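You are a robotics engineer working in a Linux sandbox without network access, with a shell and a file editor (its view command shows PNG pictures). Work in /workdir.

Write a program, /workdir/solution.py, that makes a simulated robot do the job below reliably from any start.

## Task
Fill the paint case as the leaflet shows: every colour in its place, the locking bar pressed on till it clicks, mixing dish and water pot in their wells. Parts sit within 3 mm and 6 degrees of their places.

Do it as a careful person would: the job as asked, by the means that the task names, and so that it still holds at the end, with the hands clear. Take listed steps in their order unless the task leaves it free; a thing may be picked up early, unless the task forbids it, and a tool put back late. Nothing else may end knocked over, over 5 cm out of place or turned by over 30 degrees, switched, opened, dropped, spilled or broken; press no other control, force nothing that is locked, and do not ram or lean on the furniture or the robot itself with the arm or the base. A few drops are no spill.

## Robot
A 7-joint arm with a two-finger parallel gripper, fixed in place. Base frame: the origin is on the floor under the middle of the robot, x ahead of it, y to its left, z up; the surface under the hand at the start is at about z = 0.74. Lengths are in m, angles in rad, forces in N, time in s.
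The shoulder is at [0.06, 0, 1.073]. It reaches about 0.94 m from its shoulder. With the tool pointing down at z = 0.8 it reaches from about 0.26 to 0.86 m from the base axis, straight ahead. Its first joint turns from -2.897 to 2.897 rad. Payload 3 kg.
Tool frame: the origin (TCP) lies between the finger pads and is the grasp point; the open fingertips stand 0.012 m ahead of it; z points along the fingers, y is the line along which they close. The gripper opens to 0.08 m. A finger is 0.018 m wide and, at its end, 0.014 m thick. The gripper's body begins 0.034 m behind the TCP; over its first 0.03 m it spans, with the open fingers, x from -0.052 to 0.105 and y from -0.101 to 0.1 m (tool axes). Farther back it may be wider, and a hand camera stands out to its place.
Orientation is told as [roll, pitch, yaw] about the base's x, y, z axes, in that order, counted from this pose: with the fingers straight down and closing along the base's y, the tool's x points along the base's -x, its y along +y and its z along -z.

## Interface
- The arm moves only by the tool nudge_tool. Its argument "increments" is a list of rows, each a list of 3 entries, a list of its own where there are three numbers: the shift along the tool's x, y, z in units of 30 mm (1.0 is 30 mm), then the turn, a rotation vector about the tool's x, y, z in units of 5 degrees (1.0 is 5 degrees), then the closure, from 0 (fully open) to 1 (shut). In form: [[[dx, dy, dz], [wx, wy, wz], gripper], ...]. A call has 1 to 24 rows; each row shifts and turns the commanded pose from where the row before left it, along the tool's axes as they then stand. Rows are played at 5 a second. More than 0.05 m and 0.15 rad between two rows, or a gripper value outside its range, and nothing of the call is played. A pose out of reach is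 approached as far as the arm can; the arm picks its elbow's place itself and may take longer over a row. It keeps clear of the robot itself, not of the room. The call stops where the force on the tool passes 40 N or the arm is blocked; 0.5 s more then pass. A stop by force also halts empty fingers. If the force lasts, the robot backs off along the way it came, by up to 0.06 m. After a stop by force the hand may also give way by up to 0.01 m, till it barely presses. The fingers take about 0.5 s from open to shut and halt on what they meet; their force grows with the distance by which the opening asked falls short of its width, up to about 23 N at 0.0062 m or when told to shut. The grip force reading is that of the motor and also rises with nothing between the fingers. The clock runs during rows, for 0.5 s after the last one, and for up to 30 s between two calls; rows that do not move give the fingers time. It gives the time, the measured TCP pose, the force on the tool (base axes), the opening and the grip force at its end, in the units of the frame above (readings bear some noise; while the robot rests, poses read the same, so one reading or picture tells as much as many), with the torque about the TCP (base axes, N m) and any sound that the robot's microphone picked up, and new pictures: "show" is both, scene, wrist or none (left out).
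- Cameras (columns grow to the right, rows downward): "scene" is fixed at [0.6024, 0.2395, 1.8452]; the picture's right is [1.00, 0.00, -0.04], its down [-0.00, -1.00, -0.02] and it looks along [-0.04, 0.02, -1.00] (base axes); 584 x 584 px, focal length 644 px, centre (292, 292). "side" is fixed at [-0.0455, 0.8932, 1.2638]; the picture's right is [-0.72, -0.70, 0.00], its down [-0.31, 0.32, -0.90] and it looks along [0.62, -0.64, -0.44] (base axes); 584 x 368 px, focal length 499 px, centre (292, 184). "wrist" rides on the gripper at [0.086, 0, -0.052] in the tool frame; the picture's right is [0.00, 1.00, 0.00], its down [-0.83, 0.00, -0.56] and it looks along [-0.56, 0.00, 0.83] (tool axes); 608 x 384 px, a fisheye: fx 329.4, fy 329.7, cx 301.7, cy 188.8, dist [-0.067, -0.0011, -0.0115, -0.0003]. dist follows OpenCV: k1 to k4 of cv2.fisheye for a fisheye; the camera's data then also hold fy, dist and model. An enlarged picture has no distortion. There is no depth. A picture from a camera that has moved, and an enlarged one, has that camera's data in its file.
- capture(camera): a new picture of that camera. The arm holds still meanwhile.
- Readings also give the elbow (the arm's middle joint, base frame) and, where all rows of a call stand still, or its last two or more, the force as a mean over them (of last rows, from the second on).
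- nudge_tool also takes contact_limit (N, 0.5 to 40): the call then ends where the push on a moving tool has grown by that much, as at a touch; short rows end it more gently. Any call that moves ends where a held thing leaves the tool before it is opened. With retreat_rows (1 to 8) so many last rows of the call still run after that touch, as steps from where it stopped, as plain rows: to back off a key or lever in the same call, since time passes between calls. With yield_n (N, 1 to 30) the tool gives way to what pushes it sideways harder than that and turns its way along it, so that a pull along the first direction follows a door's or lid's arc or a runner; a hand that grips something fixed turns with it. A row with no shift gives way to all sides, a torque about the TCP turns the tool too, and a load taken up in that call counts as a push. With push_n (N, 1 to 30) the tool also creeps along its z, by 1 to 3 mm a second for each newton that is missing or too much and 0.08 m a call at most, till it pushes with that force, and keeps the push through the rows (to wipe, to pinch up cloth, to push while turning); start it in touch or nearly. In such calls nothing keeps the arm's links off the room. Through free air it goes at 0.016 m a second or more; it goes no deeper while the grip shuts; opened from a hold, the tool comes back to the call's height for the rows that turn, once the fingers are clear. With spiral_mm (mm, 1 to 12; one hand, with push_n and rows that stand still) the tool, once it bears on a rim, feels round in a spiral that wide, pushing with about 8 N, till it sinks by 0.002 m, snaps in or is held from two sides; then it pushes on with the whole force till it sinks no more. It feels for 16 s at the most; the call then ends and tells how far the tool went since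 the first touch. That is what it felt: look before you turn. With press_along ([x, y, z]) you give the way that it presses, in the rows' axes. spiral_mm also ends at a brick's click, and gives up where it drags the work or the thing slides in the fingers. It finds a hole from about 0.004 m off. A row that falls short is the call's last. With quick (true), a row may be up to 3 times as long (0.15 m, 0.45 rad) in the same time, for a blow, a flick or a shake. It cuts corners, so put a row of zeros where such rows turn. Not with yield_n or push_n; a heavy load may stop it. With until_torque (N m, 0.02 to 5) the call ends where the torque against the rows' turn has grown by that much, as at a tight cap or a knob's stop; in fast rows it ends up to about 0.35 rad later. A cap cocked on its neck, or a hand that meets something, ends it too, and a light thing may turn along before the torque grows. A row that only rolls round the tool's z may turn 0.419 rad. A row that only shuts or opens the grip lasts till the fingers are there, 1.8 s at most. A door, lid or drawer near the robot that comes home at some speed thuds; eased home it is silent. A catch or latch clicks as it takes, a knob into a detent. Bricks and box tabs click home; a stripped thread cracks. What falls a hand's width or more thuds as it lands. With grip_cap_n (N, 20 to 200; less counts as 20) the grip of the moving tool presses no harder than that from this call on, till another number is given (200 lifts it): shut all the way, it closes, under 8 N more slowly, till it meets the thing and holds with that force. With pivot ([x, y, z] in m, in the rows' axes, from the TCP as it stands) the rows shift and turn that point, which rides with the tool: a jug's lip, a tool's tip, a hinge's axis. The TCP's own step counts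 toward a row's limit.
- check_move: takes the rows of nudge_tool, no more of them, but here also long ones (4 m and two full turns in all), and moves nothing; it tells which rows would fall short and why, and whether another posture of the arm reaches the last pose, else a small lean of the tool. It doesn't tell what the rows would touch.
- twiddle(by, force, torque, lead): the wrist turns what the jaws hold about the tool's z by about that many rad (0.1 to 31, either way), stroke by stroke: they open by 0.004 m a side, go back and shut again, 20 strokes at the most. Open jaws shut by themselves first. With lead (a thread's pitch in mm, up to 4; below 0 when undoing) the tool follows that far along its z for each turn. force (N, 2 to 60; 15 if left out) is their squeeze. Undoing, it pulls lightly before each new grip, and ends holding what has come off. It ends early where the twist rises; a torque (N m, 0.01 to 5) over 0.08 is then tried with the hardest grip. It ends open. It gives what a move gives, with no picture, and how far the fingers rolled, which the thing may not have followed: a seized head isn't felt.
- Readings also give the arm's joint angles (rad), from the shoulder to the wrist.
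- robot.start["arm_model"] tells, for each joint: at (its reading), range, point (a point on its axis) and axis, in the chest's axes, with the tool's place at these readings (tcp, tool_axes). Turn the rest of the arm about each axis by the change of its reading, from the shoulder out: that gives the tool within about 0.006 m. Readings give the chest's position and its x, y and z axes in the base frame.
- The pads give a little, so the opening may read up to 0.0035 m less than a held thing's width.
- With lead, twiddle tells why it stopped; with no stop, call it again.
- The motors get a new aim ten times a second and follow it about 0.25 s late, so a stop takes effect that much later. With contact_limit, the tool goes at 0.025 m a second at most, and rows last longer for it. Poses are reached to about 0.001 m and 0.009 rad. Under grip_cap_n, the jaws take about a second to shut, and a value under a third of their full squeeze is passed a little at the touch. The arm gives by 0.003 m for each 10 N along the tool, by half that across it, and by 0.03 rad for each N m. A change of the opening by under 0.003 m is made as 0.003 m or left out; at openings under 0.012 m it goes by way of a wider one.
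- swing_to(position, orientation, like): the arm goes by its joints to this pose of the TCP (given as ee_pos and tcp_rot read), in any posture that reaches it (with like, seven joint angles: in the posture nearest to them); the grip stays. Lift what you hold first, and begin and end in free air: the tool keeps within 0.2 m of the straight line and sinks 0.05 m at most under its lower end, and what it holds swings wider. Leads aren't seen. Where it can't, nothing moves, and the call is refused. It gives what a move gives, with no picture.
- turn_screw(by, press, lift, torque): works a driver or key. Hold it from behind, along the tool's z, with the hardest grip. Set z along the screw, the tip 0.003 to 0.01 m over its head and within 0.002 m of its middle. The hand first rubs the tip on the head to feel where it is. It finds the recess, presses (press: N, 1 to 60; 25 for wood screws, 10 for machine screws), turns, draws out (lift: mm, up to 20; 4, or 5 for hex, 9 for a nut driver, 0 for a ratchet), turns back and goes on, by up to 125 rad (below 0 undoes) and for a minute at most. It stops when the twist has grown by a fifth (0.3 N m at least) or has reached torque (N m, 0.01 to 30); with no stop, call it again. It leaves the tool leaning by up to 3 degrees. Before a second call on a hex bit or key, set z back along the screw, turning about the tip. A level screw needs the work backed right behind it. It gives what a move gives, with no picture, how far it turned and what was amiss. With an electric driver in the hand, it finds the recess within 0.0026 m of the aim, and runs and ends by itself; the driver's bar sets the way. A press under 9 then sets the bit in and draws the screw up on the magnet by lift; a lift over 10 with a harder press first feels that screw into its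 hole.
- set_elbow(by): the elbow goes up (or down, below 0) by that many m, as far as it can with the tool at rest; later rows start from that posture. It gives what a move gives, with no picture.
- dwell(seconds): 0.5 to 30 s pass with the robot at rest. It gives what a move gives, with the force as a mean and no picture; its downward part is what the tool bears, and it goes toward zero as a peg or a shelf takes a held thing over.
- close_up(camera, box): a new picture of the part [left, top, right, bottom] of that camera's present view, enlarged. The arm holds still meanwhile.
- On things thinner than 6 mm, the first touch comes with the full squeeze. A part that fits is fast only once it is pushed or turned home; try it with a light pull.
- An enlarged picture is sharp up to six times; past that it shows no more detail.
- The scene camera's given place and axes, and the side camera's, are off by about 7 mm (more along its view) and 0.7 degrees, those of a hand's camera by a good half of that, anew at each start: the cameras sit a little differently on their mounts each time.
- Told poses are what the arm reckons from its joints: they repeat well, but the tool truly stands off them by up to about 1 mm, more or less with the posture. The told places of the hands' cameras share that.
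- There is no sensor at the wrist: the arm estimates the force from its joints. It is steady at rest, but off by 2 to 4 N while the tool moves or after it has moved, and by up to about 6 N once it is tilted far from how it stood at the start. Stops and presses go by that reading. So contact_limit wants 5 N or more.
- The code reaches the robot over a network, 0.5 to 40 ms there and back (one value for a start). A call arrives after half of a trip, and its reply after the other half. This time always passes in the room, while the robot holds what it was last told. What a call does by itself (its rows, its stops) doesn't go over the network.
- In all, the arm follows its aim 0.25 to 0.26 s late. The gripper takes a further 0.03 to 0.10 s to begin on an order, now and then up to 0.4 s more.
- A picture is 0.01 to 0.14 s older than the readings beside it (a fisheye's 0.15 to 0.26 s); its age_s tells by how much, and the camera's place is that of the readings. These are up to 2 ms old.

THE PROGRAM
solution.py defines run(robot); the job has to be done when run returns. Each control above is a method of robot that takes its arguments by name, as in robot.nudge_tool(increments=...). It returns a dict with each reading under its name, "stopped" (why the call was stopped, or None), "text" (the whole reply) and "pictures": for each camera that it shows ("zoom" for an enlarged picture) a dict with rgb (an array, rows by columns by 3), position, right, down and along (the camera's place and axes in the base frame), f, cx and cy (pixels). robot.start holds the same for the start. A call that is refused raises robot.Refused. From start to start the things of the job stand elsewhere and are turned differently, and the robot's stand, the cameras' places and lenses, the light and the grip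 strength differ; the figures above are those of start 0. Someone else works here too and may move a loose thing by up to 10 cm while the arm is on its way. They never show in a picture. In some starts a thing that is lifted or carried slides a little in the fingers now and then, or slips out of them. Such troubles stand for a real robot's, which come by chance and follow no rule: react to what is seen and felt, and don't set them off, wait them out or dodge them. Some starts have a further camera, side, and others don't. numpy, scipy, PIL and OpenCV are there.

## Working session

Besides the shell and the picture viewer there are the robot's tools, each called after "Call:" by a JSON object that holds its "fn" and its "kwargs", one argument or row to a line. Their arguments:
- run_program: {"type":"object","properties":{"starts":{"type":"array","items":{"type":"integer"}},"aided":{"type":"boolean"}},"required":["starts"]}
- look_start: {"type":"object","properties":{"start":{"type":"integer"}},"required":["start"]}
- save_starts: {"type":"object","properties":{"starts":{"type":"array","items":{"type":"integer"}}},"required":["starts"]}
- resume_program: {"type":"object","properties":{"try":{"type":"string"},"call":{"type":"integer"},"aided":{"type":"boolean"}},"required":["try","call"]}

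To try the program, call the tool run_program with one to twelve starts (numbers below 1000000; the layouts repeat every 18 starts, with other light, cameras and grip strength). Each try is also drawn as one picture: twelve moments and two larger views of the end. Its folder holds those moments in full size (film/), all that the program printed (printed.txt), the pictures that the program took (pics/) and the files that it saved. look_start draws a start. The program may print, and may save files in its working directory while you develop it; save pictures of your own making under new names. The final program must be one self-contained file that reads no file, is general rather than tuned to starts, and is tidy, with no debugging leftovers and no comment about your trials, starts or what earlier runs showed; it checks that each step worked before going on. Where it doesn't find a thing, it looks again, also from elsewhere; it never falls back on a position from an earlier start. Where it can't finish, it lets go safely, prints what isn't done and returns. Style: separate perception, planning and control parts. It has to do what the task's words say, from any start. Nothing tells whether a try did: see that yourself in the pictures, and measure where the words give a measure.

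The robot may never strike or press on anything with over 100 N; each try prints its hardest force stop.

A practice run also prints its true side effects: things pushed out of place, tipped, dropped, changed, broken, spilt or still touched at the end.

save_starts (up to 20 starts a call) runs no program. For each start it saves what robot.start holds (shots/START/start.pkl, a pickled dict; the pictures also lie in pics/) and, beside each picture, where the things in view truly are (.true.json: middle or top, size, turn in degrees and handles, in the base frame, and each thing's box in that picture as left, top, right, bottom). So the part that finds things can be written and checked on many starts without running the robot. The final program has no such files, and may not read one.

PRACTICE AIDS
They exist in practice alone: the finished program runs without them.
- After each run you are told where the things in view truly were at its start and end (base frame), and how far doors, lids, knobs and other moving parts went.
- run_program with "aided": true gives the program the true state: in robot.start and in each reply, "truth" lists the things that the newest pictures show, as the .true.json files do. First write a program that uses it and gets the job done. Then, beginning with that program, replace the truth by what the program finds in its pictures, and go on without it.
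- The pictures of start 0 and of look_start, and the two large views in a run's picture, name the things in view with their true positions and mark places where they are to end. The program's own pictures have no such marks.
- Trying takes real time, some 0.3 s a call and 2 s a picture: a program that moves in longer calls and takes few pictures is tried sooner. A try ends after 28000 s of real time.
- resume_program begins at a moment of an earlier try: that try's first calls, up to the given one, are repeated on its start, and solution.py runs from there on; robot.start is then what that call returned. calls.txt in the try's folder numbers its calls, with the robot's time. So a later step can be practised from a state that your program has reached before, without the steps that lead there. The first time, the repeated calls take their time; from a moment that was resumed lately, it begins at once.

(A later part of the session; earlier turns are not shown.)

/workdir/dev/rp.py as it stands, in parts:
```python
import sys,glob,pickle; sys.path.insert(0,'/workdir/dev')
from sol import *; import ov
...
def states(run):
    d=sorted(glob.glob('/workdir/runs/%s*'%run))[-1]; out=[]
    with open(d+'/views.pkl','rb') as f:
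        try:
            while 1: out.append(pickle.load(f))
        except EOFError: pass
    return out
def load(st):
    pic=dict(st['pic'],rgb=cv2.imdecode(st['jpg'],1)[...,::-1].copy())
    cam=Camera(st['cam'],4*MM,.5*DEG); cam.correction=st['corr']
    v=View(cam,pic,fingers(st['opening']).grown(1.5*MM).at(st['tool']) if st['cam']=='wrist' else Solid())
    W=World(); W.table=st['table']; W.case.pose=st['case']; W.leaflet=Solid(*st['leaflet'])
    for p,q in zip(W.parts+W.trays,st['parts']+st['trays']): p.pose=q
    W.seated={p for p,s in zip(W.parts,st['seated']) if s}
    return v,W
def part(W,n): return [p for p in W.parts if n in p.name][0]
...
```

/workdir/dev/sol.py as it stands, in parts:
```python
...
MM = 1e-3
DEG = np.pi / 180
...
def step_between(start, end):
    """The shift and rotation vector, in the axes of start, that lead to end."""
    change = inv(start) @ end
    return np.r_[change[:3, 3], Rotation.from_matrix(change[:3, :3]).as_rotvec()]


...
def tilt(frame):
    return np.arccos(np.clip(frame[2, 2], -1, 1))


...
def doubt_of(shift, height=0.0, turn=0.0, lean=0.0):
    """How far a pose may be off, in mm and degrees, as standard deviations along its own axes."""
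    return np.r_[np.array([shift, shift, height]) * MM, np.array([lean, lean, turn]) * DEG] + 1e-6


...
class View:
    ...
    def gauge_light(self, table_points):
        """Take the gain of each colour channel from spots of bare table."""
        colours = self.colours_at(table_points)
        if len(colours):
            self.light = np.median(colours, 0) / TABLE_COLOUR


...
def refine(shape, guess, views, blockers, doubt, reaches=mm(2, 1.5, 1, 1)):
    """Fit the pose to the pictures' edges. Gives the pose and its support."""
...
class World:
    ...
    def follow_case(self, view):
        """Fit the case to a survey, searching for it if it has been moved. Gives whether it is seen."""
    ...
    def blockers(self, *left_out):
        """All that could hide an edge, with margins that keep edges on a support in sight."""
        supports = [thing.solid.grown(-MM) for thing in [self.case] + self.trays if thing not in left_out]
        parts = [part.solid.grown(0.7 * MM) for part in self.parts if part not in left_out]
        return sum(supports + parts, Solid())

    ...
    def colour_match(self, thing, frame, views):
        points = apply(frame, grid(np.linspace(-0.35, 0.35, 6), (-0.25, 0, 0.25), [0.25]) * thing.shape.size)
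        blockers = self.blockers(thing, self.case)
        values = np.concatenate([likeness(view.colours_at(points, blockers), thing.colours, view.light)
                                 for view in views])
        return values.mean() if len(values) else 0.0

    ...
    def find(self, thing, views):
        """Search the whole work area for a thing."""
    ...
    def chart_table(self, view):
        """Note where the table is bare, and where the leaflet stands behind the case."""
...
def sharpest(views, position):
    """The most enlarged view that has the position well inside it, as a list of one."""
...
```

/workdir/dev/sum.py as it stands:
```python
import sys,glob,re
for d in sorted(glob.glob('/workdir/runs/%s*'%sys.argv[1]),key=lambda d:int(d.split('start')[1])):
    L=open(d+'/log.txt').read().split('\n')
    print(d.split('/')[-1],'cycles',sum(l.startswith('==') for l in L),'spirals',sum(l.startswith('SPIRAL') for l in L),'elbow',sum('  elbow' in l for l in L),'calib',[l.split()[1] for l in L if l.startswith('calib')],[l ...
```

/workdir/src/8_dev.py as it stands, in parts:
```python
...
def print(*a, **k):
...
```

Call:
{"fn": "run_program", "kwargs": {
  "starts": [7,8,10,11,12,13,14,15,16,17]
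}}

```text
start 7: the program ran to its end; ended at 799 s after 702 calls; force stops 0; side effects: none; picture: runs/015_start7/film.png
truly, at the start (base frame, m): paint case middle [0.611, 0.213, 0.755], turned -90.0 degrees; white paint pan middle [0.577, -0.079, 0.754], turned 7.0 degrees; yellow paint pan middle [0.515, 0.394, 0.754], turned -153.0 degrees; orange paint pan middle [0.531, -0.159, 0.754], turned -10.0 degrees; red paint pan middle [0.58, 0.538, 0.754], turned 80.0 degrees; pink paint pan middle [0.581, 0.483, 0.754], turned 52.0 degrees; purple paint pan middle [0.591, 0.033, 0.754], turned -170.0 degrees; blue paint pan middle [0.48, 0.0, 0.753], turned 12.0 degrees; teal paint pan middle [0.577, -0.16, 0.754], turned -87.0 degrees; green paint pan middle [0.517, 0.511, 0.754], turned -82.0 degrees; brown paint pan middle [0.634, -0.082, 0.754], turned 6.0 degrees; grey paint pan middle [0.665, 0.51, 0.754], turned -96.0 degrees; black paint pan middle [0.595, 0.43, 0.754], turned -88.0 degrees; mixing dish middle [0.695, -0.06, 0.754], turned -87.0 degrees; water pot middle [0.74, 0.46, 0.771], turned -90.0 degrees; locking bar middle [0.63, 0.585, 0.757], turned 0.0 degrees
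truly, at the end (base frame, m): paint case middle [0.609, 0.213, 0.755], turned -89.0 degrees; white paint pan middle [0.597, 0.312, 0.754], turned 91.0 degrees; yellow paint pan middle [0.598, 0.272, 0.754], turned -89.0 degrees; orange paint pan middle [0.597, 0.233, 0.754], turned 91.0 degrees; red paint pan middle [0.598, 0.192, 0.754], turned 91.0 degrees; pink paint pan middle [0.599, 0.153, 0.754], turned 91.0 degrees; purple paint pan middle [0.599, 0.112, 0.754], turned -89.0 degrees; blue paint pan middle [0.547, 0.312, 0.754], turned 91.0 degrees; teal paint pan middle [0.548, 0.272, 0.754], turned -89.0 degrees; green paint pan middle [0.548, 0.232, 0.754], turned -89.0 degrees; brown paint pan middle [0.548, 0.192, 0.754], turned 91.0 degrees; grey paint pan middle [0.549, 0.152, 0.754], turned -89.0 degrees; black paint pan middle [0.549, 0.112, 0.754], turned -89.0 degrees; mixing dish middle [0.661, 0.258, 0.754], turned -89.0 degrees; water pot middle [0.664, 0.123, 0.771], turned -97.0 degrees; locking bar middle [0.573, 0.213, 0.773], turned -89.0 degrees
white pan: it is not where it was
blue pan: set down on the table
grey pan: set down on the table
grey pan: it is not where it was
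grey pan: it is not where it was
grey pan: it is not where it was
grey pan: it is not where it was
mixing dish: it does not sit in its place
The case is filled and the bar has clicked.

start 8: the program ran to its end; ended at 798 s after 633 calls; force stops 0; side effects: none; picture: runs/015_start8/film.png
truly, at the start (base frame, m): paint case middle [0.46, 0.559, 0.755], turned -45.0 degrees; white paint pan middle [0.561, 0.342, 0.754], turned 68.0 degrees; yellow paint pan middle [0.255, 0.651, 0.754], turned -76.0 degrees; orange paint pan middle [0.612, 0.395, 0.754], turned -167.0 degrees; red paint pan middle [0.187, 0.697, 0.754], turned -46.0 degrees; pink paint pan middle [0.237, 0.746, 0.754], turned -51.0 degrees; purple paint pan middle [0.682, 0.249, 0.754], turned -30.0 degrees; blue paint pan middle [0.52, 0.301, 0.753], turned 93.0 degrees; teal paint pan middle [0.668, 0.37, 0.754], turned -139.0 degrees; green paint pan middle [0.356, 0.69, 0.754], turned -133.0 degrees; brown paint pan middle [0.629, 0.325, 0.754], turned -54.0 degrees; grey paint pan middle [0.286, 0.795, 0.754], turned -51.0 degrees; black paint pan middle [0.293, 0.689, 0.754], turned -43.0 degrees; mixing dish middle [0.711, 0.414, 0.754], turned -42.0 degrees; water pot middle [0.375, 0.813, 0.771], turned -45.0 degrees; locking bar middle [0.209, 0.824, 0.757], turned 45.0 degrees
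truly, at the end (base frame, m): paint case middle [0.46, 0.558, 0.755], turned -45.0 degrees; white paint pan middle [0.381, 0.621, 0.754], turned 135.0 degrees; yellow paint pan middle [0.409, 0.593, 0.754], turned -45.0 degrees; orange paint pan middle [0.438, 0.565, 0.754], turned 135.0 degrees; red paint pan middle [0.466, 0.536, 0.754], turned -45.0 degrees; pink paint pan middle [0.494, 0.508, 0.754], turned -45.0 degrees; purple paint pan middle [0.522, 0.48, 0.754], turned -46.0 degrees; blue paint pan middle [0.346, 0.586, 0.754], turned 135.0 degrees; teal paint pan middle [0.374, 0.558, 0.754], turned 136.0 degrees; green paint pan middle [0.402, 0.529, 0.754], turned 136.0 degrees; brown paint pan middle [0.43, 0.501, 0.754], turned -45.0 degrees; grey paint pan middle [0.459, 0.473, 0.754], turned -45.0 degrees; black paint pan middle [0.487, 0.444, 0.754], turned -45.0 degrees; mixing dish middle [0.465, 0.628, 0.754], turned -45.0 degrees; water pot middle [0.56, 0.532, 0.771], turned -71.0 degrees; locking bar middle [0.434, 0.533, 0.773], turned -45.0 degrees
grey pan: set down on the table
water pot: set down on the table
The case is filled and the bar has clicked.

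start 10: the program ran to its end; ended at 693 s after 562 calls; force stops 0; side effects: none; picture: runs/015_start10/film.png
truly, at the start (base frame, m): paint case middle [0.594, 0.405, 0.755], turned -41.0 degrees; white paint pan middle [0.792, 0.151, 0.754], turned 135.0 degrees; yellow paint pan middle [0.376, 0.47, 0.754], turned -140.0 degrees; orange paint pan middle [0.721, 0.133, 0.754], turned 143.0 degrees; red paint pan middle [0.35, 0.564, 0.754], turned -69.0 degrees; pink paint pan middle [0.434, 0.522, 0.754], turned 63.0 degrees; purple paint pan middle [0.781, 0.103, 0.754], turned -51.0 degrees; blue paint pan middle [0.682, 0.202, 0.754], turned -53.0 degrees; teal paint pan middle [0.841, 0.129, 0.754], turned 14.0 degrees; green paint pan middle [0.484, 0.549, 0.754], turned -132.0 degrees; brown paint pan middle [0.764, 0.202, 0.754], turned 29.0 degrees; grey paint pan middle [0.406, 0.608, 0.754], turned -20.0 degrees; black paint pan middle [0.296, 0.522, 0.752], turned 154.0 degrees; mixing dish middle [0.852, 0.272, 0.754], turned -42.0 degrees; water pot middle [0.516, 0.672, 0.771], turned -45.0 degrees; locking bar middle [0.35, 0.682, 0.757], turned 45.0 degrees
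truly, at the end (base frame, m): paint case middle [0.594, 0.405, 0.755], turned -41.0 degrees; white paint pan middle [0.511, 0.463, 0.754], turned 139.0 degrees; yellow paint pan middle [0.542, 0.436, 0.754], turned 138.0 degrees; orange paint pan middle [0.571, 0.41, 0.754], turned 139.0 degrees; red paint pan middle [0.602, 0.383, 0.754], turned -42.0 degrees; pink paint pan middle [0.631, 0.357, 0.754], turned 139.0 degrees; purple paint pan middle [0.661, 0.33, 0.754], turned -41.0 degrees; blue paint pan middle [0.478, 0.425, 0.754], turned -41.0 degrees; teal paint pan middle [0.508, 0.399, 0.754], turned -42.0 degrees; green paint pan middle [0.538, 0.373, 0.754], turned 138.0 degrees; brown paint pan middle [0.568, 0.346, 0.754], turned -41.0 degrees; grey paint pan middle [0.598, 0.319, 0.754], turned -41.0 degrees; black paint pan middle [0.628, 0.293, 0.754], turned 138.0 degrees; mixing dish middle [0.595, 0.474, 0.754], turned -41.0 degrees; water pot middle [0.696, 0.385, 0.771], turned -47.0 degrees; locking bar middle [0.57, 0.378, 0.773], turned -41.0 degrees
black pan: set down on the table
The case is filled and the bar has clicked.

start 11: the program ran to its end; ended at 708 s after 586 calls; force stops 0; side effects: none; picture: runs/015_start11/film.png
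truly, at the start (base frame, m): paint case middle [0.62, 0.22, 0.755], turned -90.0 degrees; white paint pan middle [0.6, 0.042, 0.754], turned 9.0 degrees; yellow paint pan middle [0.495, 0.447, 0.754], turned -62.0 degrees; orange paint pan middle [0.515, -0.066, 0.754], turned 35.0 degrees; red paint pan middle [0.525, 0.51, 0.754], turned -91.0 degrees; pink paint pan middle [0.591, 0.494, 0.754], turned -165.0 degrees; purple paint pan middle [0.569, -0.112, 0.754], turned -5.0 degrees; blue paint pan middle [0.525, 0.01, 0.754], turned -98.0 degrees; teal paint pan middle [0.614, -0.168, 0.754], turned -129.0 degrees; green paint pan middle [0.665, 0.43, 0.754], turned -82.0 degrees; brown paint pan middle [0.618, -0.059, 0.754], turned 147.0 degrees; grey paint pan middle [0.665, 0.51, 0.754], turned -96.0 degrees; black paint pan middle [0.479, 0.398, 0.752], turned -179.0 degrees; mixing dish middle [0.695, -0.06, 0.754], turned -87.0 degrees; water pot middle [0.593, 0.417, 0.771], turned 139.0 degrees; locking bar middle [0.63, 0.585, 0.757], turned 0.0 degrees
truly, at the end (base frame, m): paint case middle [0.62, 0.22, 0.755], turned -90.0 degrees; white paint pan middle [0.61, 0.32, 0.754], turned 90.0 degrees; yellow paint pan middle [0.609, 0.28, 0.754], turned -90.0 degrees; orange paint pan middle [0.609, 0.24, 0.754], turned 90.0 degrees; red paint pan middle [0.609, 0.199, 0.754], turned -90.0 degrees; pink paint pan middle [0.609, 0.16, 0.754], turned -90.0 degrees; purple paint pan middle [0.609, 0.12, 0.754], turned -90.0 degrees; blue paint pan middle [0.559, 0.32, 0.754], turned 90.0 degrees; teal paint pan middle [0.559, 0.28, 0.754], turned -90.0 degrees; green paint pan middle [0.559, 0.239, 0.754], turned -90.0 degrees; brown paint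 pan middle [0.559, 0.2, 0.754], turned -90.0 degrees; grey paint pan middle [0.559, 0.16, 0.754], turned -90.0 degrees; black paint pan middle [0.559, 0.12, 0.754], turned -90.0 degrees; mixing dish middle [0.673, 0.265, 0.754], turned -90.0 degrees; water pot middle [0.673, 0.129, 0.771], turned 142.0 degrees; locking bar middle [0.584, 0.22, 0.773], turned -90.0 degrees
green pan: set down on the table
grey pan: it is not where it was
grey pan: set down on the table
The case is filled and the bar has clicked.

start 12: the program ran to its end; ended at 743 s after 593 calls; force stops 0; side effects: none; picture: runs/015_start12/film.png
truly, at the start (base frame, m): paint case middle [0.53, 0.488, 0.755], turned -45.0 degrees; white paint pan middle [0.656, 0.371, 0.754], turned 56.0 degrees; yellow paint pan middle [0.297, 0.546, 0.754], turned -1.0 degrees; orange paint pan middle [0.673, 0.305, 0.754], turned 150.0 degrees; red paint pan middle [0.258, 0.626, 0.754], turned -46.0 degrees; pink paint pan middle [0.325, 0.663, 0.754], turned 101.0 degrees; purple paint pan middle [0.645, 0.175, 0.752], turned -44.0 degrees; blue paint pan middle [0.655, 0.246, 0.754], turned -90.0 degrees; teal paint pan middle [0.723, 0.2, 0.754], turned -147.0 degrees; green paint pan middle [0.414, 0.668, 0.754], turned -37.0 degrees; brown paint pan middle [0.735, 0.29, 0.754], turned -122.0 degrees; grey paint pan middle [0.357, 0.725, 0.754], turned -51.0 degrees; black paint pan middle [0.348, 0.61, 0.754], turned -126.0 degrees; mixing dish middle [0.781, 0.343, 0.754], turned -42.0 degrees; water pot middle [0.445, 0.742, 0.771], turned -45.0 degrees; locking bar middle [0.279, 0.753, 0.757], turned 45.0 degrees
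truly, at the end (base frame, m): paint case middle [0.53, 0.488, 0.755], turned -45.0 degrees; white paint pan middle [0.452, 0.551, 0.754], turned 135.0 degrees; yellow paint pan middle [0.481, 0.523, 0.754], turned -45.0 degrees; orange paint pan middle [0.508, 0.495, 0.754], turned 135.0 degrees; red paint pan middle [0.537, 0.466, 0.754], turned -45.0 degrees; pink paint pan middle [0.565, 0.437, 0.754], turned 135.0 degrees; purple paint pan middle [0.594, 0.41, 0.754], turned -45.0 degrees; blue paint pan middle [0.417, 0.515, 0.754], turned -45.0 degrees; teal paint pan middle [0.444, 0.487, 0.754], turned 135.0 degrees; green paint pan middle [0.473, 0.459, 0.754], turned -45.0 degrees; brown paint pan middle [0.502, 0.431, 0.754], turned -45.0 degrees; grey paint pan middle [0.53, 0.402, 0.754], turned -45.0 degrees; black paint pan middle [0.558, 0.374, 0.754], turned -45.0 degrees; mixing dish middle [0.537, 0.557, 0.754], turned -45.0 degrees; water pot middle [0.632, 0.462, 0.771], turned -48.0 degrees; locking bar middle [0.505, 0.462, 0.773], turned 135.0 degrees
purple pan: set down on the table
blue pan: the arm did not arrive (stopped in row 2: the held thing left the tool; the commanded pose is now the measured one)
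The case is filled and the bar has clicked.

start 13: the program ran to its end; ended at 679 s after 575 calls; force stops 0; side effects: none; picture: runs/015_start13/film.png
truly, at the start (base frame, m): paint case middle [0.62, 0.22, 0.755], turned -90.0 degrees; white paint pan middle [0.598, -0.064, 0.754], turned -169.0 degrees; yellow paint pan middle [0.542, 0.412, 0.754], turned 8.0 degrees; orange paint pan middle [0.544, -0.073, 0.754], turned -67.0 degrees; red paint pan middle [0.525, 0.51, 0.754], turned -91.0 degrees; pink paint pan middle [0.595, 0.51, 0.754], turned -96.0 degrees; purple paint pan middle [0.525, -0.13, 0.754], turned -96.0 degrees; blue paint pan middle [0.479, -0.011, 0.752], turned -82.0 degrees; teal paint pan middle [0.577, -0.141, 0.754], turned 99.0 degrees; green paint pan middle [0.665, 0.43, 0.754], turned -82.0 degrees; brown paint pan middle [0.553, 0.001, 0.754], turned 86.0 degrees; grey paint pan middle [0.665, 0.51, 0.754], turned -96.0 degrees; black paint pan middle [0.488, 0.462, 0.754], turned -1.0 degrees; mixing dish middle [0.695, -0.06, 0.754], turned -87.0 degrees; water pot middle [0.74, 0.46, 0.771], turned -90.0 degrees; locking bar middle [0.63, 0.585, 0.757], turned 0.0 degrees
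truly, at the end (base frame, m): paint case middle [0.62, 0.22, 0.755], turned -90.0 degrees; white paint pan middle [0.609, 0.319, 0.754], turned -90.0 degrees; yellow paint pan middle [0.609, 0.279, 0.754], turned 90.0 degrees; orange paint pan middle [0.609, 0.239, 0.754], turned -90.0 degrees; red paint pan middle [0.609, 0.199, 0.754], turned -90.0 degrees; pink paint pan middle [0.609, 0.16, 0.754], turned -90.0 degrees; purple paint pan middle [0.609, 0.119, 0.754], turned -90.0 degrees; blue paint pan middle [0.559, 0.319, 0.754], turned -90.0 degrees; teal paint pan middle [0.559, 0.28, 0.754], turned 90.0 degrees; green paint pan middle [0.559, 0.239, 0.754], turned -90.0 degrees; brown paint pan middle [0.559, 0.199, 0.754], turned 90.0 degrees; grey paint pan middle [0.559, 0.16, 0.754], turned -90.0 degrees; black paint pan middle [0.559, 0.12, 0.754], turned -90.0 degrees; mixing dish middle [0.674, 0.265, 0.754], turned -90.0 degrees; water pot middle [0.673, 0.13, 0.771], turned -83.0 degrees; locking bar middle [0.584, 0.22, 0.773], turned -90.0 degrees
blue pan: set down on the table
locking bar: set down on the table
The case is filled and the bar has clicked.

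start 14: the program ran to its end; ended at 703 s after 596 calls; force stops 0; side effects: none; picture: runs/015_start14/film.png
truly, at the start (base frame, m): paint case middle [0.663, 0.124, 0.755], turned -88.0 degrees; white paint pan middle [0.642, -0.091, 0.754], turned -92.0 degrees; yellow paint pan middle [0.529, 0.402, 0.753], turned -101.0 degrees; orange paint pan middle [0.536, -0.144, 0.754], turned -18.0 degrees; red paint pan middle [0.572, 0.328, 0.754], turned -156.0 degrees; pink paint pan middle [0.64, 0.447, 0.754], turned -171.0 degrees; purple paint pan middle [0.57, -0.23, 0.754], turned -96.0 degrees; blue paint pan middle [0.572, -0.09, 0.754], turned -98.0 degrees; teal paint pan middle [0.679, -0.234, 0.754], turned -114.0 degrees; green paint pan middle [0.714, 0.336, 0.754], turned -83.0 degrees; brown paint pan middle [0.63, -0.158, 0.754], turned 143.0 degrees; grey paint pan middle [0.596, 0.4, 0.754], turned 2.0 degrees; black paint pan middle [0.653, 0.316, 0.754], turned 46.0 degrees; mixing dish middle [0.741, -0.162, 0.754], turned -88.0 degrees; water pot middle [0.672, 0.393, 0.771], turned 92.0 degrees; locking bar middle [0.679, 0.491, 0.757], turned 0.0 degrees
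truly, at the end (base frame, m): paint case middle [0.663, 0.124, 0.755], turned -88.0 degrees; white paint pan middle [0.648, 0.223, 0.754], turned 92.0 degrees; yellow paint pan middle [0.65, 0.184, 0.754], turned -88.0 degrees; orange paint pan middle [0.651, 0.144, 0.754], turned -88.0 degrees; red paint pan middle [0.652, 0.103, 0.754], turned -88.0 degrees; pink paint pan middle [0.654, 0.063, 0.754], turned -87.0 degrees; purple paint pan middle [0.655, 0.023, 0.754], turned -88.0 degrees; blue paint pan middle [0.599, 0.221, 0.754], turned -88.0 degrees; teal paint pan middle [0.6, 0.181, 0.754], turned -87.0 degrees; green paint pan middle [0.602, 0.141, 0.754], turned -88.0 degrees; brown paint pan middle [0.603, 0.102, 0.754], turned 92.0 degrees; grey paint pan middle [0.605, 0.062, 0.754], turned -88.0 degrees; black paint pan middle [0.606, 0.021, 0.754], turned 93.0 degrees; mixing dish middle [0.715, 0.17, 0.754], turned -88.0 degrees; water pot middle [0.719, 0.037, 0.771], turned 99.0 degrees; locking bar middle [0.627, 0.123, 0.773], turned -88.0 degrees
yellow pan: set down on the table
pink pan: set down on the table
grey pan: it is not where it was
The case is filled and the bar has clicked.

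start 15: the program ran to its end; ended at 716 s after 590 calls; force stops 0; side effects: none; picture: runs/015_start15/film.png
truly, at the start (base frame, m): paint case middle [0.647, 0.113, 0.755], turned -90.0 degrees; white paint pan middle [0.597, -0.089, 0.754], turned -91.0 degrees; yellow paint pan middle [0.569, 0.287, 0.754], turned 0.0 degrees; orange paint pan middle [0.685, -0.242, 0.754], turned -107.0 degrees; red paint pan middle [0.617, 0.43, 0.754], turned 143.0 degrees; pink paint pan middle [0.563, 0.35, 0.754], turned -166.0 degrees; purple paint pan middle [0.576, -0.221, 0.754], turned 140.0 degrees; blue paint pan middle [0.536, -0.107, 0.754], turned -100.0 degrees; teal paint pan middle [0.642, -0.189, 0.754], turned -85.0 degrees; green paint pan middle [0.641, 0.351, 0.754], turned -180.0 degrees; brown paint pan middle [0.601, -0.281, 0.753], turned -73.0 degrees; grey paint pan middle [0.715, 0.41, 0.754], turned -96.0 degrees; black paint pan middle [0.529, 0.407, 0.752], turned 98.0 degrees; mixing dish middle [0.745, -0.16, 0.754], turned -87.0 degrees; water pot middle [0.79, 0.36, 0.771], turned -90.0 degrees; locking bar middle [0.68, 0.485, 0.757], turned 0.0 degrees
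truly, at the end (base frame, m): paint case middle [0.646, 0.111, 0.755], turned -91.0 degrees; white paint pan middle [0.635, 0.211, 0.754], turned 89.0 degrees; yellow paint pan middle [0.635, 0.172, 0.754], turned -91.0 degrees; orange paint pan middle [0.635, 0.132, 0.754], turned -91.0 degrees; red paint pan middle [0.635, 0.091, 0.754], turned 90.0 degrees; pink paint pan middle [0.634, 0.051, 0.754], turned -91.0 degrees; purple paint pan middle [0.633, 0.011, 0.754], turned 89.0 degrees; blue paint pan middle [0.585, 0.211, 0.754], turned -91.0 degrees; teal paint pan middle [0.585, 0.172, 0.754], turned -91.0 degrees; green paint pan middle [0.585, 0.131, 0.754], turned -91.0 degrees; brown paint pan middle [0.584, 0.091, 0.754], turned -91.0 degrees; grey paint pan middle [0.584, 0.052, 0.754], turned -90.0 degrees; black paint pan middle [0.584, 0.012, 0.754], turned -91.0 degrees; mixing dish middle [0.699, 0.156, 0.754], turned -90.0 degrees; water pot middle [0.697, 0.02, 0.771], turned -86.0 degrees; locking bar middle [0.61, 0.111, 0.773], turned 89.0 degrees
brown pan: set down on the table
black pan: set down on the table
The case is filled and the bar has clicked.

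start 16: the program ran to its end; ended at 630 s after 544 calls; force stops 0; side effects: none; picture: runs/015_start16/film.png
truly, at the start (base frame, m): paint case middle [0.62, 0.17, 0.755], turned -90.0 degrees; white paint pan middle [0.602, -0.025, 0.754], turned 160.0 degrees; yellow paint pan middle [0.508, 0.373, 0.754], turned -56.0 degrees; orange paint pan middle [0.498, -0.131, 0.754], turned 61.0 degrees; red paint pan middle [0.501, 0.434, 0.754], turned -113.0 degrees; pink paint pan middle [0.57, 0.438, 0.754], turned 127.0 degrees; purple paint pan middle [0.532, -0.202, 0.754], turned 40.0 degrees; blue paint pan middle [0.512, -0.037, 0.754], turned 26.0 degrees; teal paint pan middle [0.586, -0.164, 0.754], turned 3.0 degrees; green paint pan middle [0.665, 0.38, 0.754], turned -82.0 degrees; brown paint pan middle [0.576, -0.104, 0.754], turned 168.0 degrees; grey paint pan middle [0.665, 0.46, 0.754], turned -96.0 degrees; black paint pan middle [0.595, 0.38, 0.754], turned -88.0 degrees; mixing dish middle [0.688, -0.12, 0.754], turned -86.0 degrees; water pot middle [0.74, 0.41, 0.771], turned -90.0 degrees; locking bar middle [0.63, 0.535, 0.757], turned 0.0 degrees
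truly, at the end (base frame, m): paint case middle [0.62, 0.17, 0.755], turned -90.0 degrees; white paint pan middle [0.609, 0.27, 0.754], turned -90.0 degrees; yellow paint pan middle [0.609, 0.23, 0.754], turned 90.0 degrees; orange paint pan middle [0.609, 0.189, 0.754], turned 90.0 degrees; red paint pan middle [0.609, 0.149, 0.754], turned -90.0 degrees; pink paint pan middle [0.609, 0.11, 0.754], turned 90.0 degrees; purple paint pan middle [0.609, 0.07, 0.754], turned 90.0 degrees; blue paint pan middle [0.559, 0.27, 0.754], turned 90.0 degrees; teal paint pan middle [0.559, 0.23, 0.754], turned 90.0 degrees; green paint pan middle [0.559, 0.189, 0.754], turned -90.0 degrees; brown paint pan middle [0.559, 0.15, 0.754], turned 90.0 degrees; grey paint pan middle [0.559, 0.11, 0.754], turned -90.0 degrees; black paint pan middle [0.559, 0.07, 0.754], turned -90.0 degrees; mixing dish middle [0.673, 0.214, 0.754], turned 90.0 degrees; water pot middle [0.673, 0.079, 0.771], turned -89.0 degrees; locking bar middle [0.584, 0.17, 0.773], turned -90.0 degrees
purple pan: it is not in the fingers
The case is filled and the bar has clicked.

start 17: the program ran to its end; ended at 648 s after 556 calls; force stops 0; side effects: none; picture: runs/015_start17/film.png
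truly, at the start (base frame, m): paint case middle [0.657, 0.124, 0.755], turned -93.0 degrees; white paint pan middle [0.645, -0.056, 0.754], turned -25.0 degrees; yellow paint pan middle [0.573, 0.333, 0.754], turned -92.0 degrees; orange paint pan middle [0.575, -0.16, 0.754], turned -99.0 degrees; red paint pan middle [0.595, 0.431, 0.754], turned -10.0 degrees; pink paint pan middle [0.641, 0.414, 0.754], turned -95.0 degrees; purple paint pan middle [0.575, -0.23, 0.754], turned -96.0 degrees; blue paint pan middle [0.677, -0.236, 0.754], turned -158.0 degrees; teal paint pan middle [0.639, -0.18, 0.754], turned -5.0 degrees; green paint pan middle [0.713, 0.335, 0.754], turned -82.0 degrees; brown paint pan middle [0.622, -0.122, 0.754], turned -113.0 degrees; grey paint pan middle [0.711, 0.415, 0.754], turned -95.0 degrees; black paint pan middle [0.643, 0.334, 0.754], turned -87.0 degrees; mixing dish middle [0.745, -0.16, 0.754], turned -87.0 degrees; water pot middle [0.787, 0.366, 0.771], turned -89.0 degrees; locking bar middle [0.675, 0.489, 0.757], turned 1.0 degrees
truly, at the end (base frame, m): paint case middle [0.657, 0.124, 0.755], turned -93.0 degrees; white paint pan middle [0.65, 0.224, 0.754], turned 87.0 degrees; yellow paint pan middle [0.648, 0.184, 0.754], turned -93.0 degrees; orange paint pan middle [0.647, 0.144, 0.754], turned -93.0 degrees; red paint pan middle [0.644, 0.104, 0.754], turned -93.0 degrees; pink paint pan middle [0.642, 0.065, 0.754], turned -93.0 degrees; purple paint pan middle [0.64, 0.024, 0.754], turned -93.0 degrees; blue paint pan middle [0.601, 0.226, 0.754], turned -93.0 degrees; teal paint pan middle [0.598, 0.186, 0.754], turned 87.0 degrees; green paint pan middle [0.596, 0.147, 0.754], turned -93.0 degrees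; brown paint pan middle [0.594, 0.107, 0.754], turned -93.0 degrees; grey paint pan middle [0.592, 0.067, 0.754], turned -92.0 degrees; black paint pan middle [0.591, 0.026, 0.754], turned -93.0 degrees; mixing dish middle [0.711, 0.165, 0.754], turned -93.0 degrees; water pot middle [0.705, 0.03, 0.771], turned -90.0 degrees; locking bar middle [0.621, 0.125, 0.773], turned 87.0 degrees
yellow pan: it is not where it was
yellow pan: set down on the table
The case is filled and the bar has clicked.
```

```bash
cd /workdir; python dev/sum.py 015; f(){ grep -v '^      ' runs/$1/log.txt | grep '^==\|^down\|^SPIRAL\|^hold\|^case\|^took\|  pic\|^seat\|^look\|^>>\|^SWING\|^SHORT' | cut -c1-130 | sed -n "/== $2/,/$2.*: seated/p" | paste -sd'|' | sed 's/|==/\n==/g'; }; f 015_start7 grey; echo; f 015_start11 grey; echo; f 015_start14 grey; echo; f 015_start7 mixing; echo; f 015_start13 locking; grep -c SWING runs/015*/log.txt | paste -s
```

```text
015_start7 cycles 23 spirals 1 elbow 37 calib ['0.9466'] >> The case is filled and the bar has clicked.
015_start8 cycles 17 spirals 4 elbow 38 calib ['0.8123'] >> The case is filled and the bar has clicked.
015_start10 cycles 16 spirals 0 elbow 32 calib ['0.7741'] >> The case is filled and the bar has clicked.
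015_start11 cycles 18 spirals 1 elbow 22 calib ['0.9675'] >> The case is filled and the bar has clicked.
015_start12 cycles 17 spirals 1 elbow 39 calib ['0.8874'] >> The case is filled and the bar has clicked.
015_start13 cycles 17 spirals 0 elbow 20 calib ['0.8709'] >> The case is filled and the bar has clicked.
015_start14 cycles 18 spirals 1 elbow 26 calib ['0.9373'] >> The case is filled and the bar has clicked.
015_start15 cycles 17 spirals 5 elbow 27 calib ['0.9524'] >> The case is filled and the bar has clicked.
015_start16 cycles 16 spirals 0 elbow 19 calib ['0.9672'] >> The case is filled and the bar has clicked.
015_start17 cycles 17 spirals 1 elbow 18 calib ['0.9116'] >> The case is filled and the bar has clicked.
== grey pan 463.9 []|  pic 127|look [0.7 -0.6 0.0 | -0.0 -0.0 -0.8] 0.9713 1.207e-06|  pic 128|look [-0.2 -0.0 0.0 | 0.0 -0.0 0.0] 0.7762 1.479e-06|took [-0.0 0.2 0.5 | 0.1 -0.5 -0.1] 0.0256 [83.9 -0.  -7. ] True|  pic 129|hold [0.1 -0.8 0.1 | 3.2 -0.7 -0.8] 0.7915 0.0256|  pic 130|hold [0.4 -0.1 -0.1 | 2.3 0.2 -0.1] 0.87 0.0256|case [-0.6 0.3 0.3 | -0.0 0.0 0.1] 0.8523|>> grey pan: set down on the table
== grey pan 499.2 ['grey pan']|  pic 139|look [0.2 1.0 0.0 | 0.0 0.0 1.3] 0.0001099 1.479e-06|>> grey pan: it is not where it was
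== grey pan 515.8 ['grey pan']|  pic 148|look [-0.3 0.2 -0.0 | -0.0 0.0 -3.7] 2.987e-05 0|>> grey pan: it is not where it was
== grey pan 530.1 ['grey pan']|  pic 157|look [0.8 -0.4 0.0 | 0.0 0.0 -2.2] 5.69e-05 0|>> grey pan: it is not where it was
== grey pan 544.7 []|  pic 162|look [2.7 2.1 -2.3 | 11.5 -38.5 -2.8] 7.448e-05 8.538e-07|>> grey pan: it is not where it was
== grey pan 557.3 ['grey pan']|  pic 171|  pic 172|look [-0.3 0.1 -0.0 | 0.0 -0.0 -0.4] 0.6572 1.479e-06|  pic 173|look [0.0 -0.1 -0.0 | -0.0 -0.0 0.1] 0.7224 1.708e-06|took [-0.3 -0.2 0.3 | -0.1 0.2 -0.0] 0.0252 [92. -0.  0.] True|  pic 174|hold [0.1 -1.0 0.1 | -0.2 -0.0 0.2] 0.9655 0.0252|  pic 175|hold [0.2 0.0 0.2 | 0.2 -0.4 -0.0] 0.8991 0.0252|case [0.1 0.3 0.1 | -0.0 0.0 0.0] 0.8674|  pic 176|hold [0.3 0.0 -0.4 | -0.2 -1.6 -0.1] 0.9326 0.0252|case [0.4 0.2 0.1 | -0.0 -0.0 -0.0] 0.878|down 0.0035 [-0.5 -0.1 -1.3 | -0.1 0.1 0.2] [0.2, 1.6, 2.8]|down 0 [-0.8 0.0 0.2 | -0.3 -0.1 -0.0] [-0.8, 3.7, 0.0]|  pic 177|case [-0.4 -0.1 -0.1 | 0.0 0.0 0.0] 0.9594|seat [-0.4 -0.1 -0.1 | -0.0 -0.0 -0.3] 0.8792 [2.9 -0.3 1.4 | -1.0 12.9 0.6] 0.7514|>> grey pan: seated

== grey pan 443.4 []|  pic 118|look [-0.8 -0.9 0.0 | -0.0 -0.0 -0.2] 0.9637 8.538e-07|  pic 119|look [0.3 0.2 -0.0 | -0.0 -0.0 0.1] 0.4884 8.538e-07|>> grey pan: it is not where it was
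== grey pan 465.1 []|  pic 124|look [-0.1 -0.2 0.0 | -0.0 -0.0 -0.4] 0.943 0|  pic 125|look [-0.0 0.2 -0.0 | -0.0 -0.0 0.1] 0.9303 8.538e-07|took [0.6 0.6 -0.0 | 0.2 0.4 -0.1] 0.0333 [174.3  14.    7. ] False|  pic 126|hold [-0.1 0.2 0.2 | -1.8 3.2 3.6] 0.923 0.0333|>> grey pan: set down on the table
== grey pan 498.8 ['grey pan']|  pic 135|look [-3.2 -0.8 -0.1 | -13.1 -37.5 -4.4] 0.6099 0|  pic 136|look [0.1 -0.2 -0.0 | -0.0 -0.0 -0.1] 0.7792 8.538e-07|took [0.5 -0.3 -0.5 | -0.5 0.1 0.3] 0.025 [89.2 -0.   0. ] True|  pic 137|hold [0.4 0.4 0.0 | -0.3 -0.0 -0.0] 0.9715 0.025|  pic 138|hold [-0.1 0.2 -0.1 | -0.1 -0.4 0.1] 0.9481 0.025|case [0.0 0.1 -0.1 | 0.0 0.0 -0.0] 0.8857|  pic 139|hold [0.1 -0.0 -0.3 | -0.1 -0.7 -0.1] 0.9332 0.025|case [0.1 0.0 -0.2 | 0.0 0.0 0.0] 0.8808|down 0.0035 [-0.3 0.3 0.7 | 0.1 0.1 0.2] [0.2, -0.1, 0.2]|down 0 [-0.4 0.0 -0.3 | 0.1 0.2 0.1] [0.6, 0.4, 0.4]|  pic 140|case [-0.1 0.4 0.3 | 0.0 0.0 -0.0] 0.9563|seat [-0.3 -0.2 -0.1 | 0.0 -0.0 -0.1] 0.8575 [2.6 -0.3 1.0 | -0.8 13.4 0.7] 0.7411|>> grey pan: seated

== grey pan 490.4 []|  pic 125|look [-0.4 0.7 0.0 | -0.0 0.0 0.1] 0.9581 0|  pic 126|look [0.2 -0.4 0.0 | -0.0 0.0 0.0] 0.5269 1.479e-06|>> grey pan: it is not where it was
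== grey pan 507.6 []|  pic 131|look [0.2 -0.3 0.0 | 0.0 0.0 -0.0] 0.954 1.479e-06|  pic 132|look [-0.1 -0.1 0.0 | -0.0 -0.0 -0.0] 0.9586 1.909e-06|took [0.4 0.0 0.2 | 0.1 -0.2 0.0] 0.0248 [ 1.6 -0.   0. ] True|  pic 133|hold [-0.4 0.1 0.1 | -0.1 -0.1 -0.0] 0.9551 0.0248|  pic 134|hold [1.0 -0.9 0.0 | 0.3 -0.2 0.0] 0.9311 0.0248|case [-0.1 0.2 0.3 | 0.0 -0.0 0.0] 0.8443|  pic 135|hold [-0.4 0.2 -0.2 | 0.1 0.1 -0.1] 0.8487 0.0248|case [-0.2 -0.0 -0.2 | 0.0 -0.0 -0.1] 0.9233|down 0.0035 [-0.8 0.1 -0.2 | -0.1 0.1 -0.1] [-1.3, 0.2, 0.1]|down 0 [0.4 0.4 -0.1 | 0.2 -0.2 -0.0] [-1.8, -0.4, 1.4]|  pic 136|case [-0.0 -0.1 -0.1 | 0.0 -0.0 0.0] 0.9495|seat [-0.3 0.3 0.0 | 0.0 -0.0 0.5] 0.8458 [0.2 0.4 0.6 | -0.4 5.0 0.1] 0.7984|>> grey pan: seated

== mixing dish 684 []|  pic 202|look [-0.8 0.2 0.0 | -0.0 -0.0 -0.0] 0.935 0|  pic 203|look [0.3 0.4 -0.0 | 0.0 -0.0 -0.0] 0.927 0|took [-0.1 0.5 -0.0 | -0.2 0.2 0.0] 0.05 [92.9 -0.   0. ] True|  pic 204|hold [-0.2 -0.9 -0.0 | -0.1 -0.1 0.1] 0.953 0.05|  pic 205|hold [0.0 -0.1 -0.1 | 0.1 -0.1 -0.0] 0.9202 0.05|case [0.2 0.6 0.4 | 0.0 -0.0 -0.4] 0.8224|  pic 206|hold [0.3 -0.1 0.0 | 0.0 0.0 -0.0] 0.8923 0.05|case [0.4 -0.5 0.3 | 0.0 0.0 0.4] 0.9638|down 0.0035 [0.0 -0.0 0.2 | -0.2 -0.2 -0.1] [-1.1, -0.2, 0.3]|down 0 [-0.3 -0.0 -1.4 | 0.0 0.2 -0.2] [0.7, 0.5, 2.8]|  pic 207|case [-0.8 -0.1 -0.4 | -0.0 -0.0 -0.0] 0.9599|seat [1.1 -0.5 0.0 | 0.0 -0.0 -0.5] 0.6107 [0.5 -0.2 1.6 | -0.4 -2.1 0.1] 0.8619|>> mixing dish: it does not sit in its place
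== mixing dish 722.5 []|  pic 212|look [1.1 -0.1 0.4 | 0.5 1.7 -1.0] 0.9023 1.974|  pic 213|look [-0.2 -0.3 -0.5 | -1.8 0.0 0.0] 0.755 2.334|  pic 214|case [-0.4 0.8 -0.1 | -0.0 0.0 -0.1] 0.8987|seat [0.9 0.1 -0.0 | -0.0 -0.0 0.7] 0.5828 [1.1 -0.4 2.1 | 0.1 -2.1 0.1] 0.8647|took [-0.5 -0.2 0.3 | 0.2 -0.2 -0.0] 0.05 [90.9 -0.   0. ] True|  pic 215|hold [-0.6 -0.9 0.3 | 0.3 0.1 -0.2] 0.9264 0.05|  pic 216|hold [0.4 -0.1 -0.0 | -0.1 0.0 -0.0] 0.9149 0.05|case [0.3 0.1 0.2 | -0.0 0.0 -0.4] 0.8689|  pic 217|hold [-0.4 -0.2 -0.1 | -0.0 -0.0 0.0] 0.906 0.05|case [0.7 -0.2 0.5 | 0.0 0.0 0.2] 0.9489|down 0.0035 [0.0 -0.0 -0.3 | -0.2 0.2 -0.2] [-0.2, -0.6, -1.3]|down 0 [0.2 0.1 -0.0 | -0.2 0.2 -0.2] [-1.4, -1.0, -2.3]|  pic 218|case [-0.4 -0.1 -0.1 | -0.0 -0.0 0.1] 0.9816|seat [0.2 0.1 -0.7 | 0.0 0.0 0.0] 0.8597 [0.2 0.1 -0.9 | 0.1 0.1 0.0] 0.8686|>> mixing dish: seated

== locking bar 530.9 []|  pic 138|look [-1.3 -0.1 0.0 | -0.0 -0.0 -0.1] 0.8889 0|  pic 139|look [-0.7 0.1 0.0 | -0.0 -0.0 0.0] 0.8914 8.538e-07|took [-0.9 -0.3 -0.0 | 0.1 -0.2 0.1] 0.0114 [179.9  14.    0. ] True|  pic 140|hold [0.2 -0.8 -0.2 | 0.1 0.7 -0.0] 0.9 0.0114|  pic 141|hold [-0.3 0.8 -0.0 | -0.3 -0.4 -0.1] 0.9685 0.0114|case [0.1 0.3 -0.4 | 0.0 0.0 0.0] 0.9598|>> locking bar: set down on the table
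== locking bar 565.5 []|  pic 146|look [0.5 -0.2 -0.6 | 0.1 -0.2 0.0] 0.7506 1.479e-06|  pic 147|look [0.4 0.1 0.0 | 0.0 -0.0 -0.0] 0.8226 8.538e-07|took [0.4 -0.0 0.4 | -0.3 -0.0 0.0] 0.0114 [90. -0.  0.] True|  pic 148|hold [0.2 0.0 -0.1 | -0.2 -0.1 -0.0] 0.9342 0.0114|  pic 149|hold [0.0 -0.2 0.4 | 0.1 0.0 0.0] 0.9451 0.0114|case [-0.1 0.1 -0.2 | -0.0 0.0 -0.0] 0.9575|  pic 150|hold [-0.3 0.3 -0.2 | -0.1 0.1 0.0] 0.9456 0.0114|case [0.6 0.1 -0.1 | -0.0 0.0 0.0] 0.9293|down 0.0035 [-0.9 0.1 -0.0 | 0.3 0.1 -0.0] [-0.2, -0.5, 0.8]|  pic 151|case [-0.3 0.2 0.0 | -0.0 0.0 -0.0] 0.9791|seat [-1.0 0.1 0.5 | -0.0 0.0 0.0] 0.8612 [-0.8 0.1 0.8 | -0.3 0.1 0.0] 0.8674|>> locking bar: seated
runs/015_start10/log.txt:0	runs/015_start11/log.txt:0	runs/015_start12/log.txt:0	runs/015_start13/log.txt:0	runs/015_start14/log.txt:0	runs/015_start15/log.txt:0	runs/015_start16/log.txt:0	runs/015_start17/log.txt:0	runs/015_start7/log.txt:0	runs/015_start8/log.txt:0
```

```bash
cd /workdir; python dev/rp.py 015_start7 400 127o 130o 131 133 139 171 172o 207o; cp v/a.png v/b.png; python dev/rp.py 015_start11 400 118o 119o 128 135o
```

```text
(no output)
```

View /workdir/v/b.png

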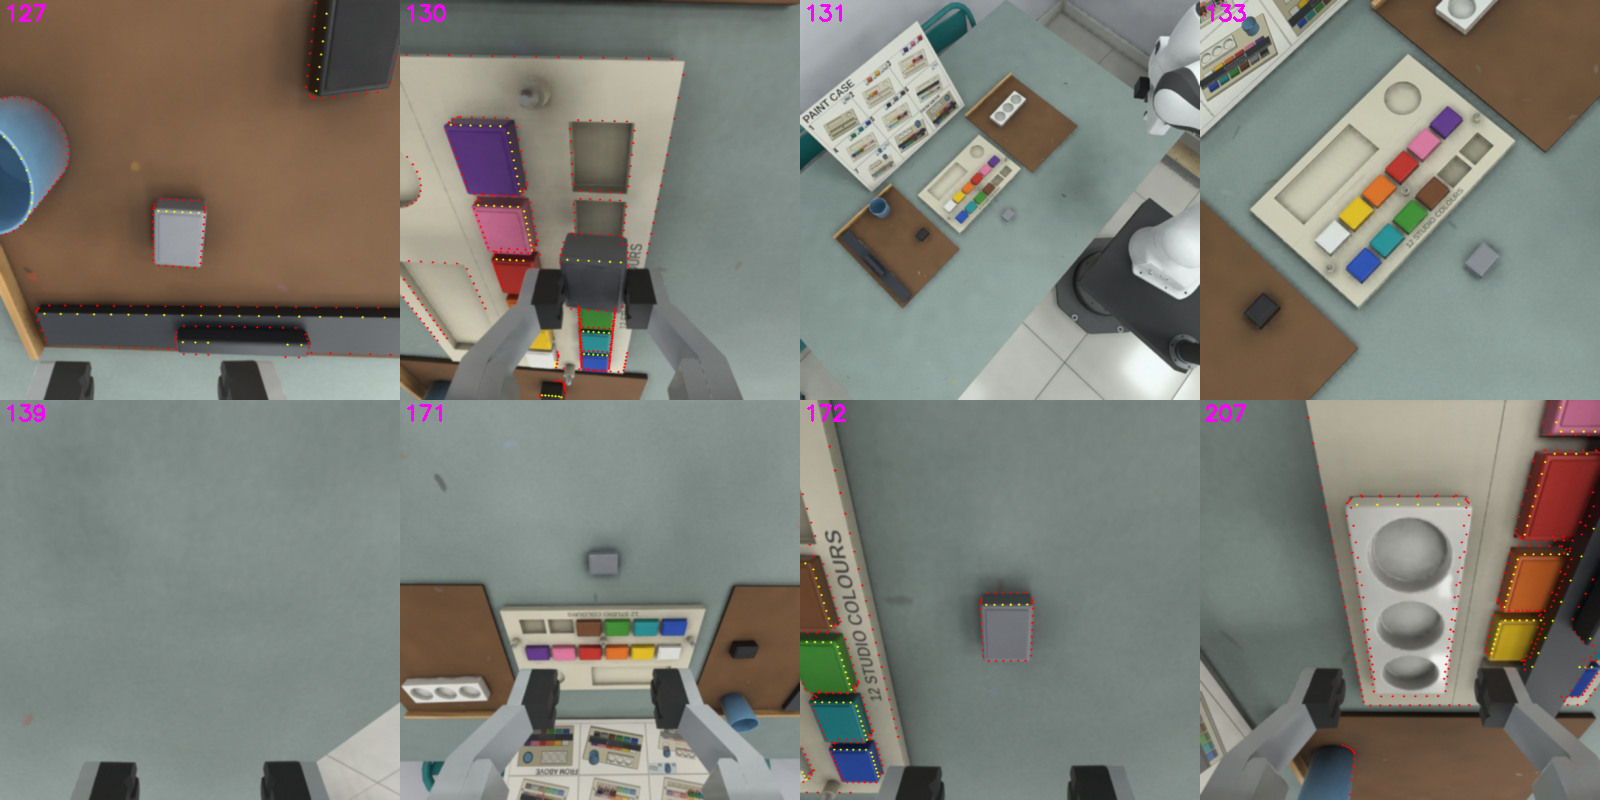

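View /workdir/v/a.png

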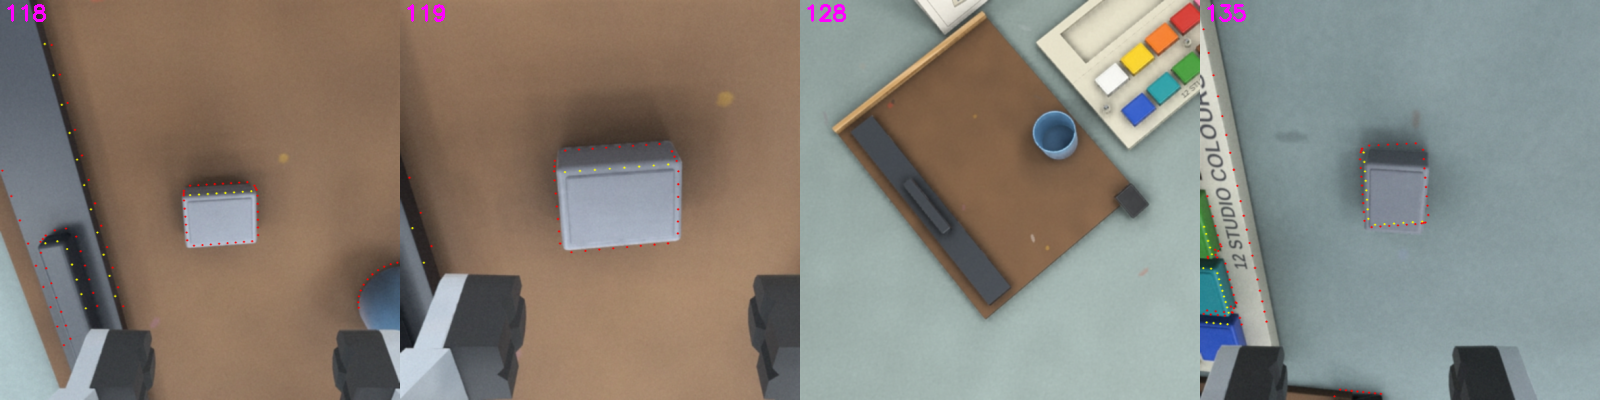

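```bash
cd /workdir; cat > /tmp/t.py <<'E'
import sys; sys.path.insert(0,'/workdir/dev')
from rp import *
import sol
np.set_printoptions(precision=3)
def survey(run,n,name):
    S=states(run)
    v,W=load(S[n]); W.follow_case(v); W.chart_table(v)
    vs=[v]+[load(S[n+k])[0] for k in (1,2,3)]
    for x in vs: x.gauge_light(W.bare_table)
    p=part(W,name)
    if p.pose is not None:
        V=sharpest(vs,p.position)
        f,b=refine(p.shape,p.pose,V,W.blockers(p),doubt_of(2,0,4))
        print(run,n,'still',p.position,round(b,2),round(W.colour_match(p,f,V),2),step_between(p.pose,f)[:3]/MM)
    p.pose=None
    fit=W.fit
    def spy(t,g,near):
        f,b=fit(t,g,near); print('   cand',f[:3,3],round(tilt(f)/DEG),round(b,2),round(W.colour_match(t,f,near),2)); return f,b
    W.fit=spy
    W.find(p,vs); print('  ->',None if p.pose is None else p.position)
survey('015_start7',131,'grey'); survey('015_start7',135,'grey'); survey('015_start11',127,'grey')
E
python /tmp/t.py; python dev/rp.py 015_start7 520 133o 135 137
```

```text
015_start7 131 still [0.45  0.213 0.749] 0.55 0.89 [ 0.459  0.845 -0.   ]
   cand [0.449 0.213 0.748] 0 0.55 0.89
   cand [ 0.297 -0.329  0.748] 0 0.2 0.67
   cand [ 0.33  -0.359  0.748] 0 0.35 0.62
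  -> None
   cand [0.449 0.213 0.748] 0 0.52 0.88
   cand [0.353 0.309 0.748] 0 0.61 0.72
   cand [0.369 0.278 0.748] 0 0.21 0.74
  -> [0.353 0.309 0.748]
015_start11 127 still [0.46  0.22  0.749] 0.43 0.89 [ 0.952 -0.365  0.   ]
   cand [0.461 0.221 0.748] 0 0.39 0.89
   cand [ 0.485 -0.348  0.748] 0 0.28 0.66
   cand [ 0.434 -0.344  0.748] 0 0.46 0.66
  -> None
```

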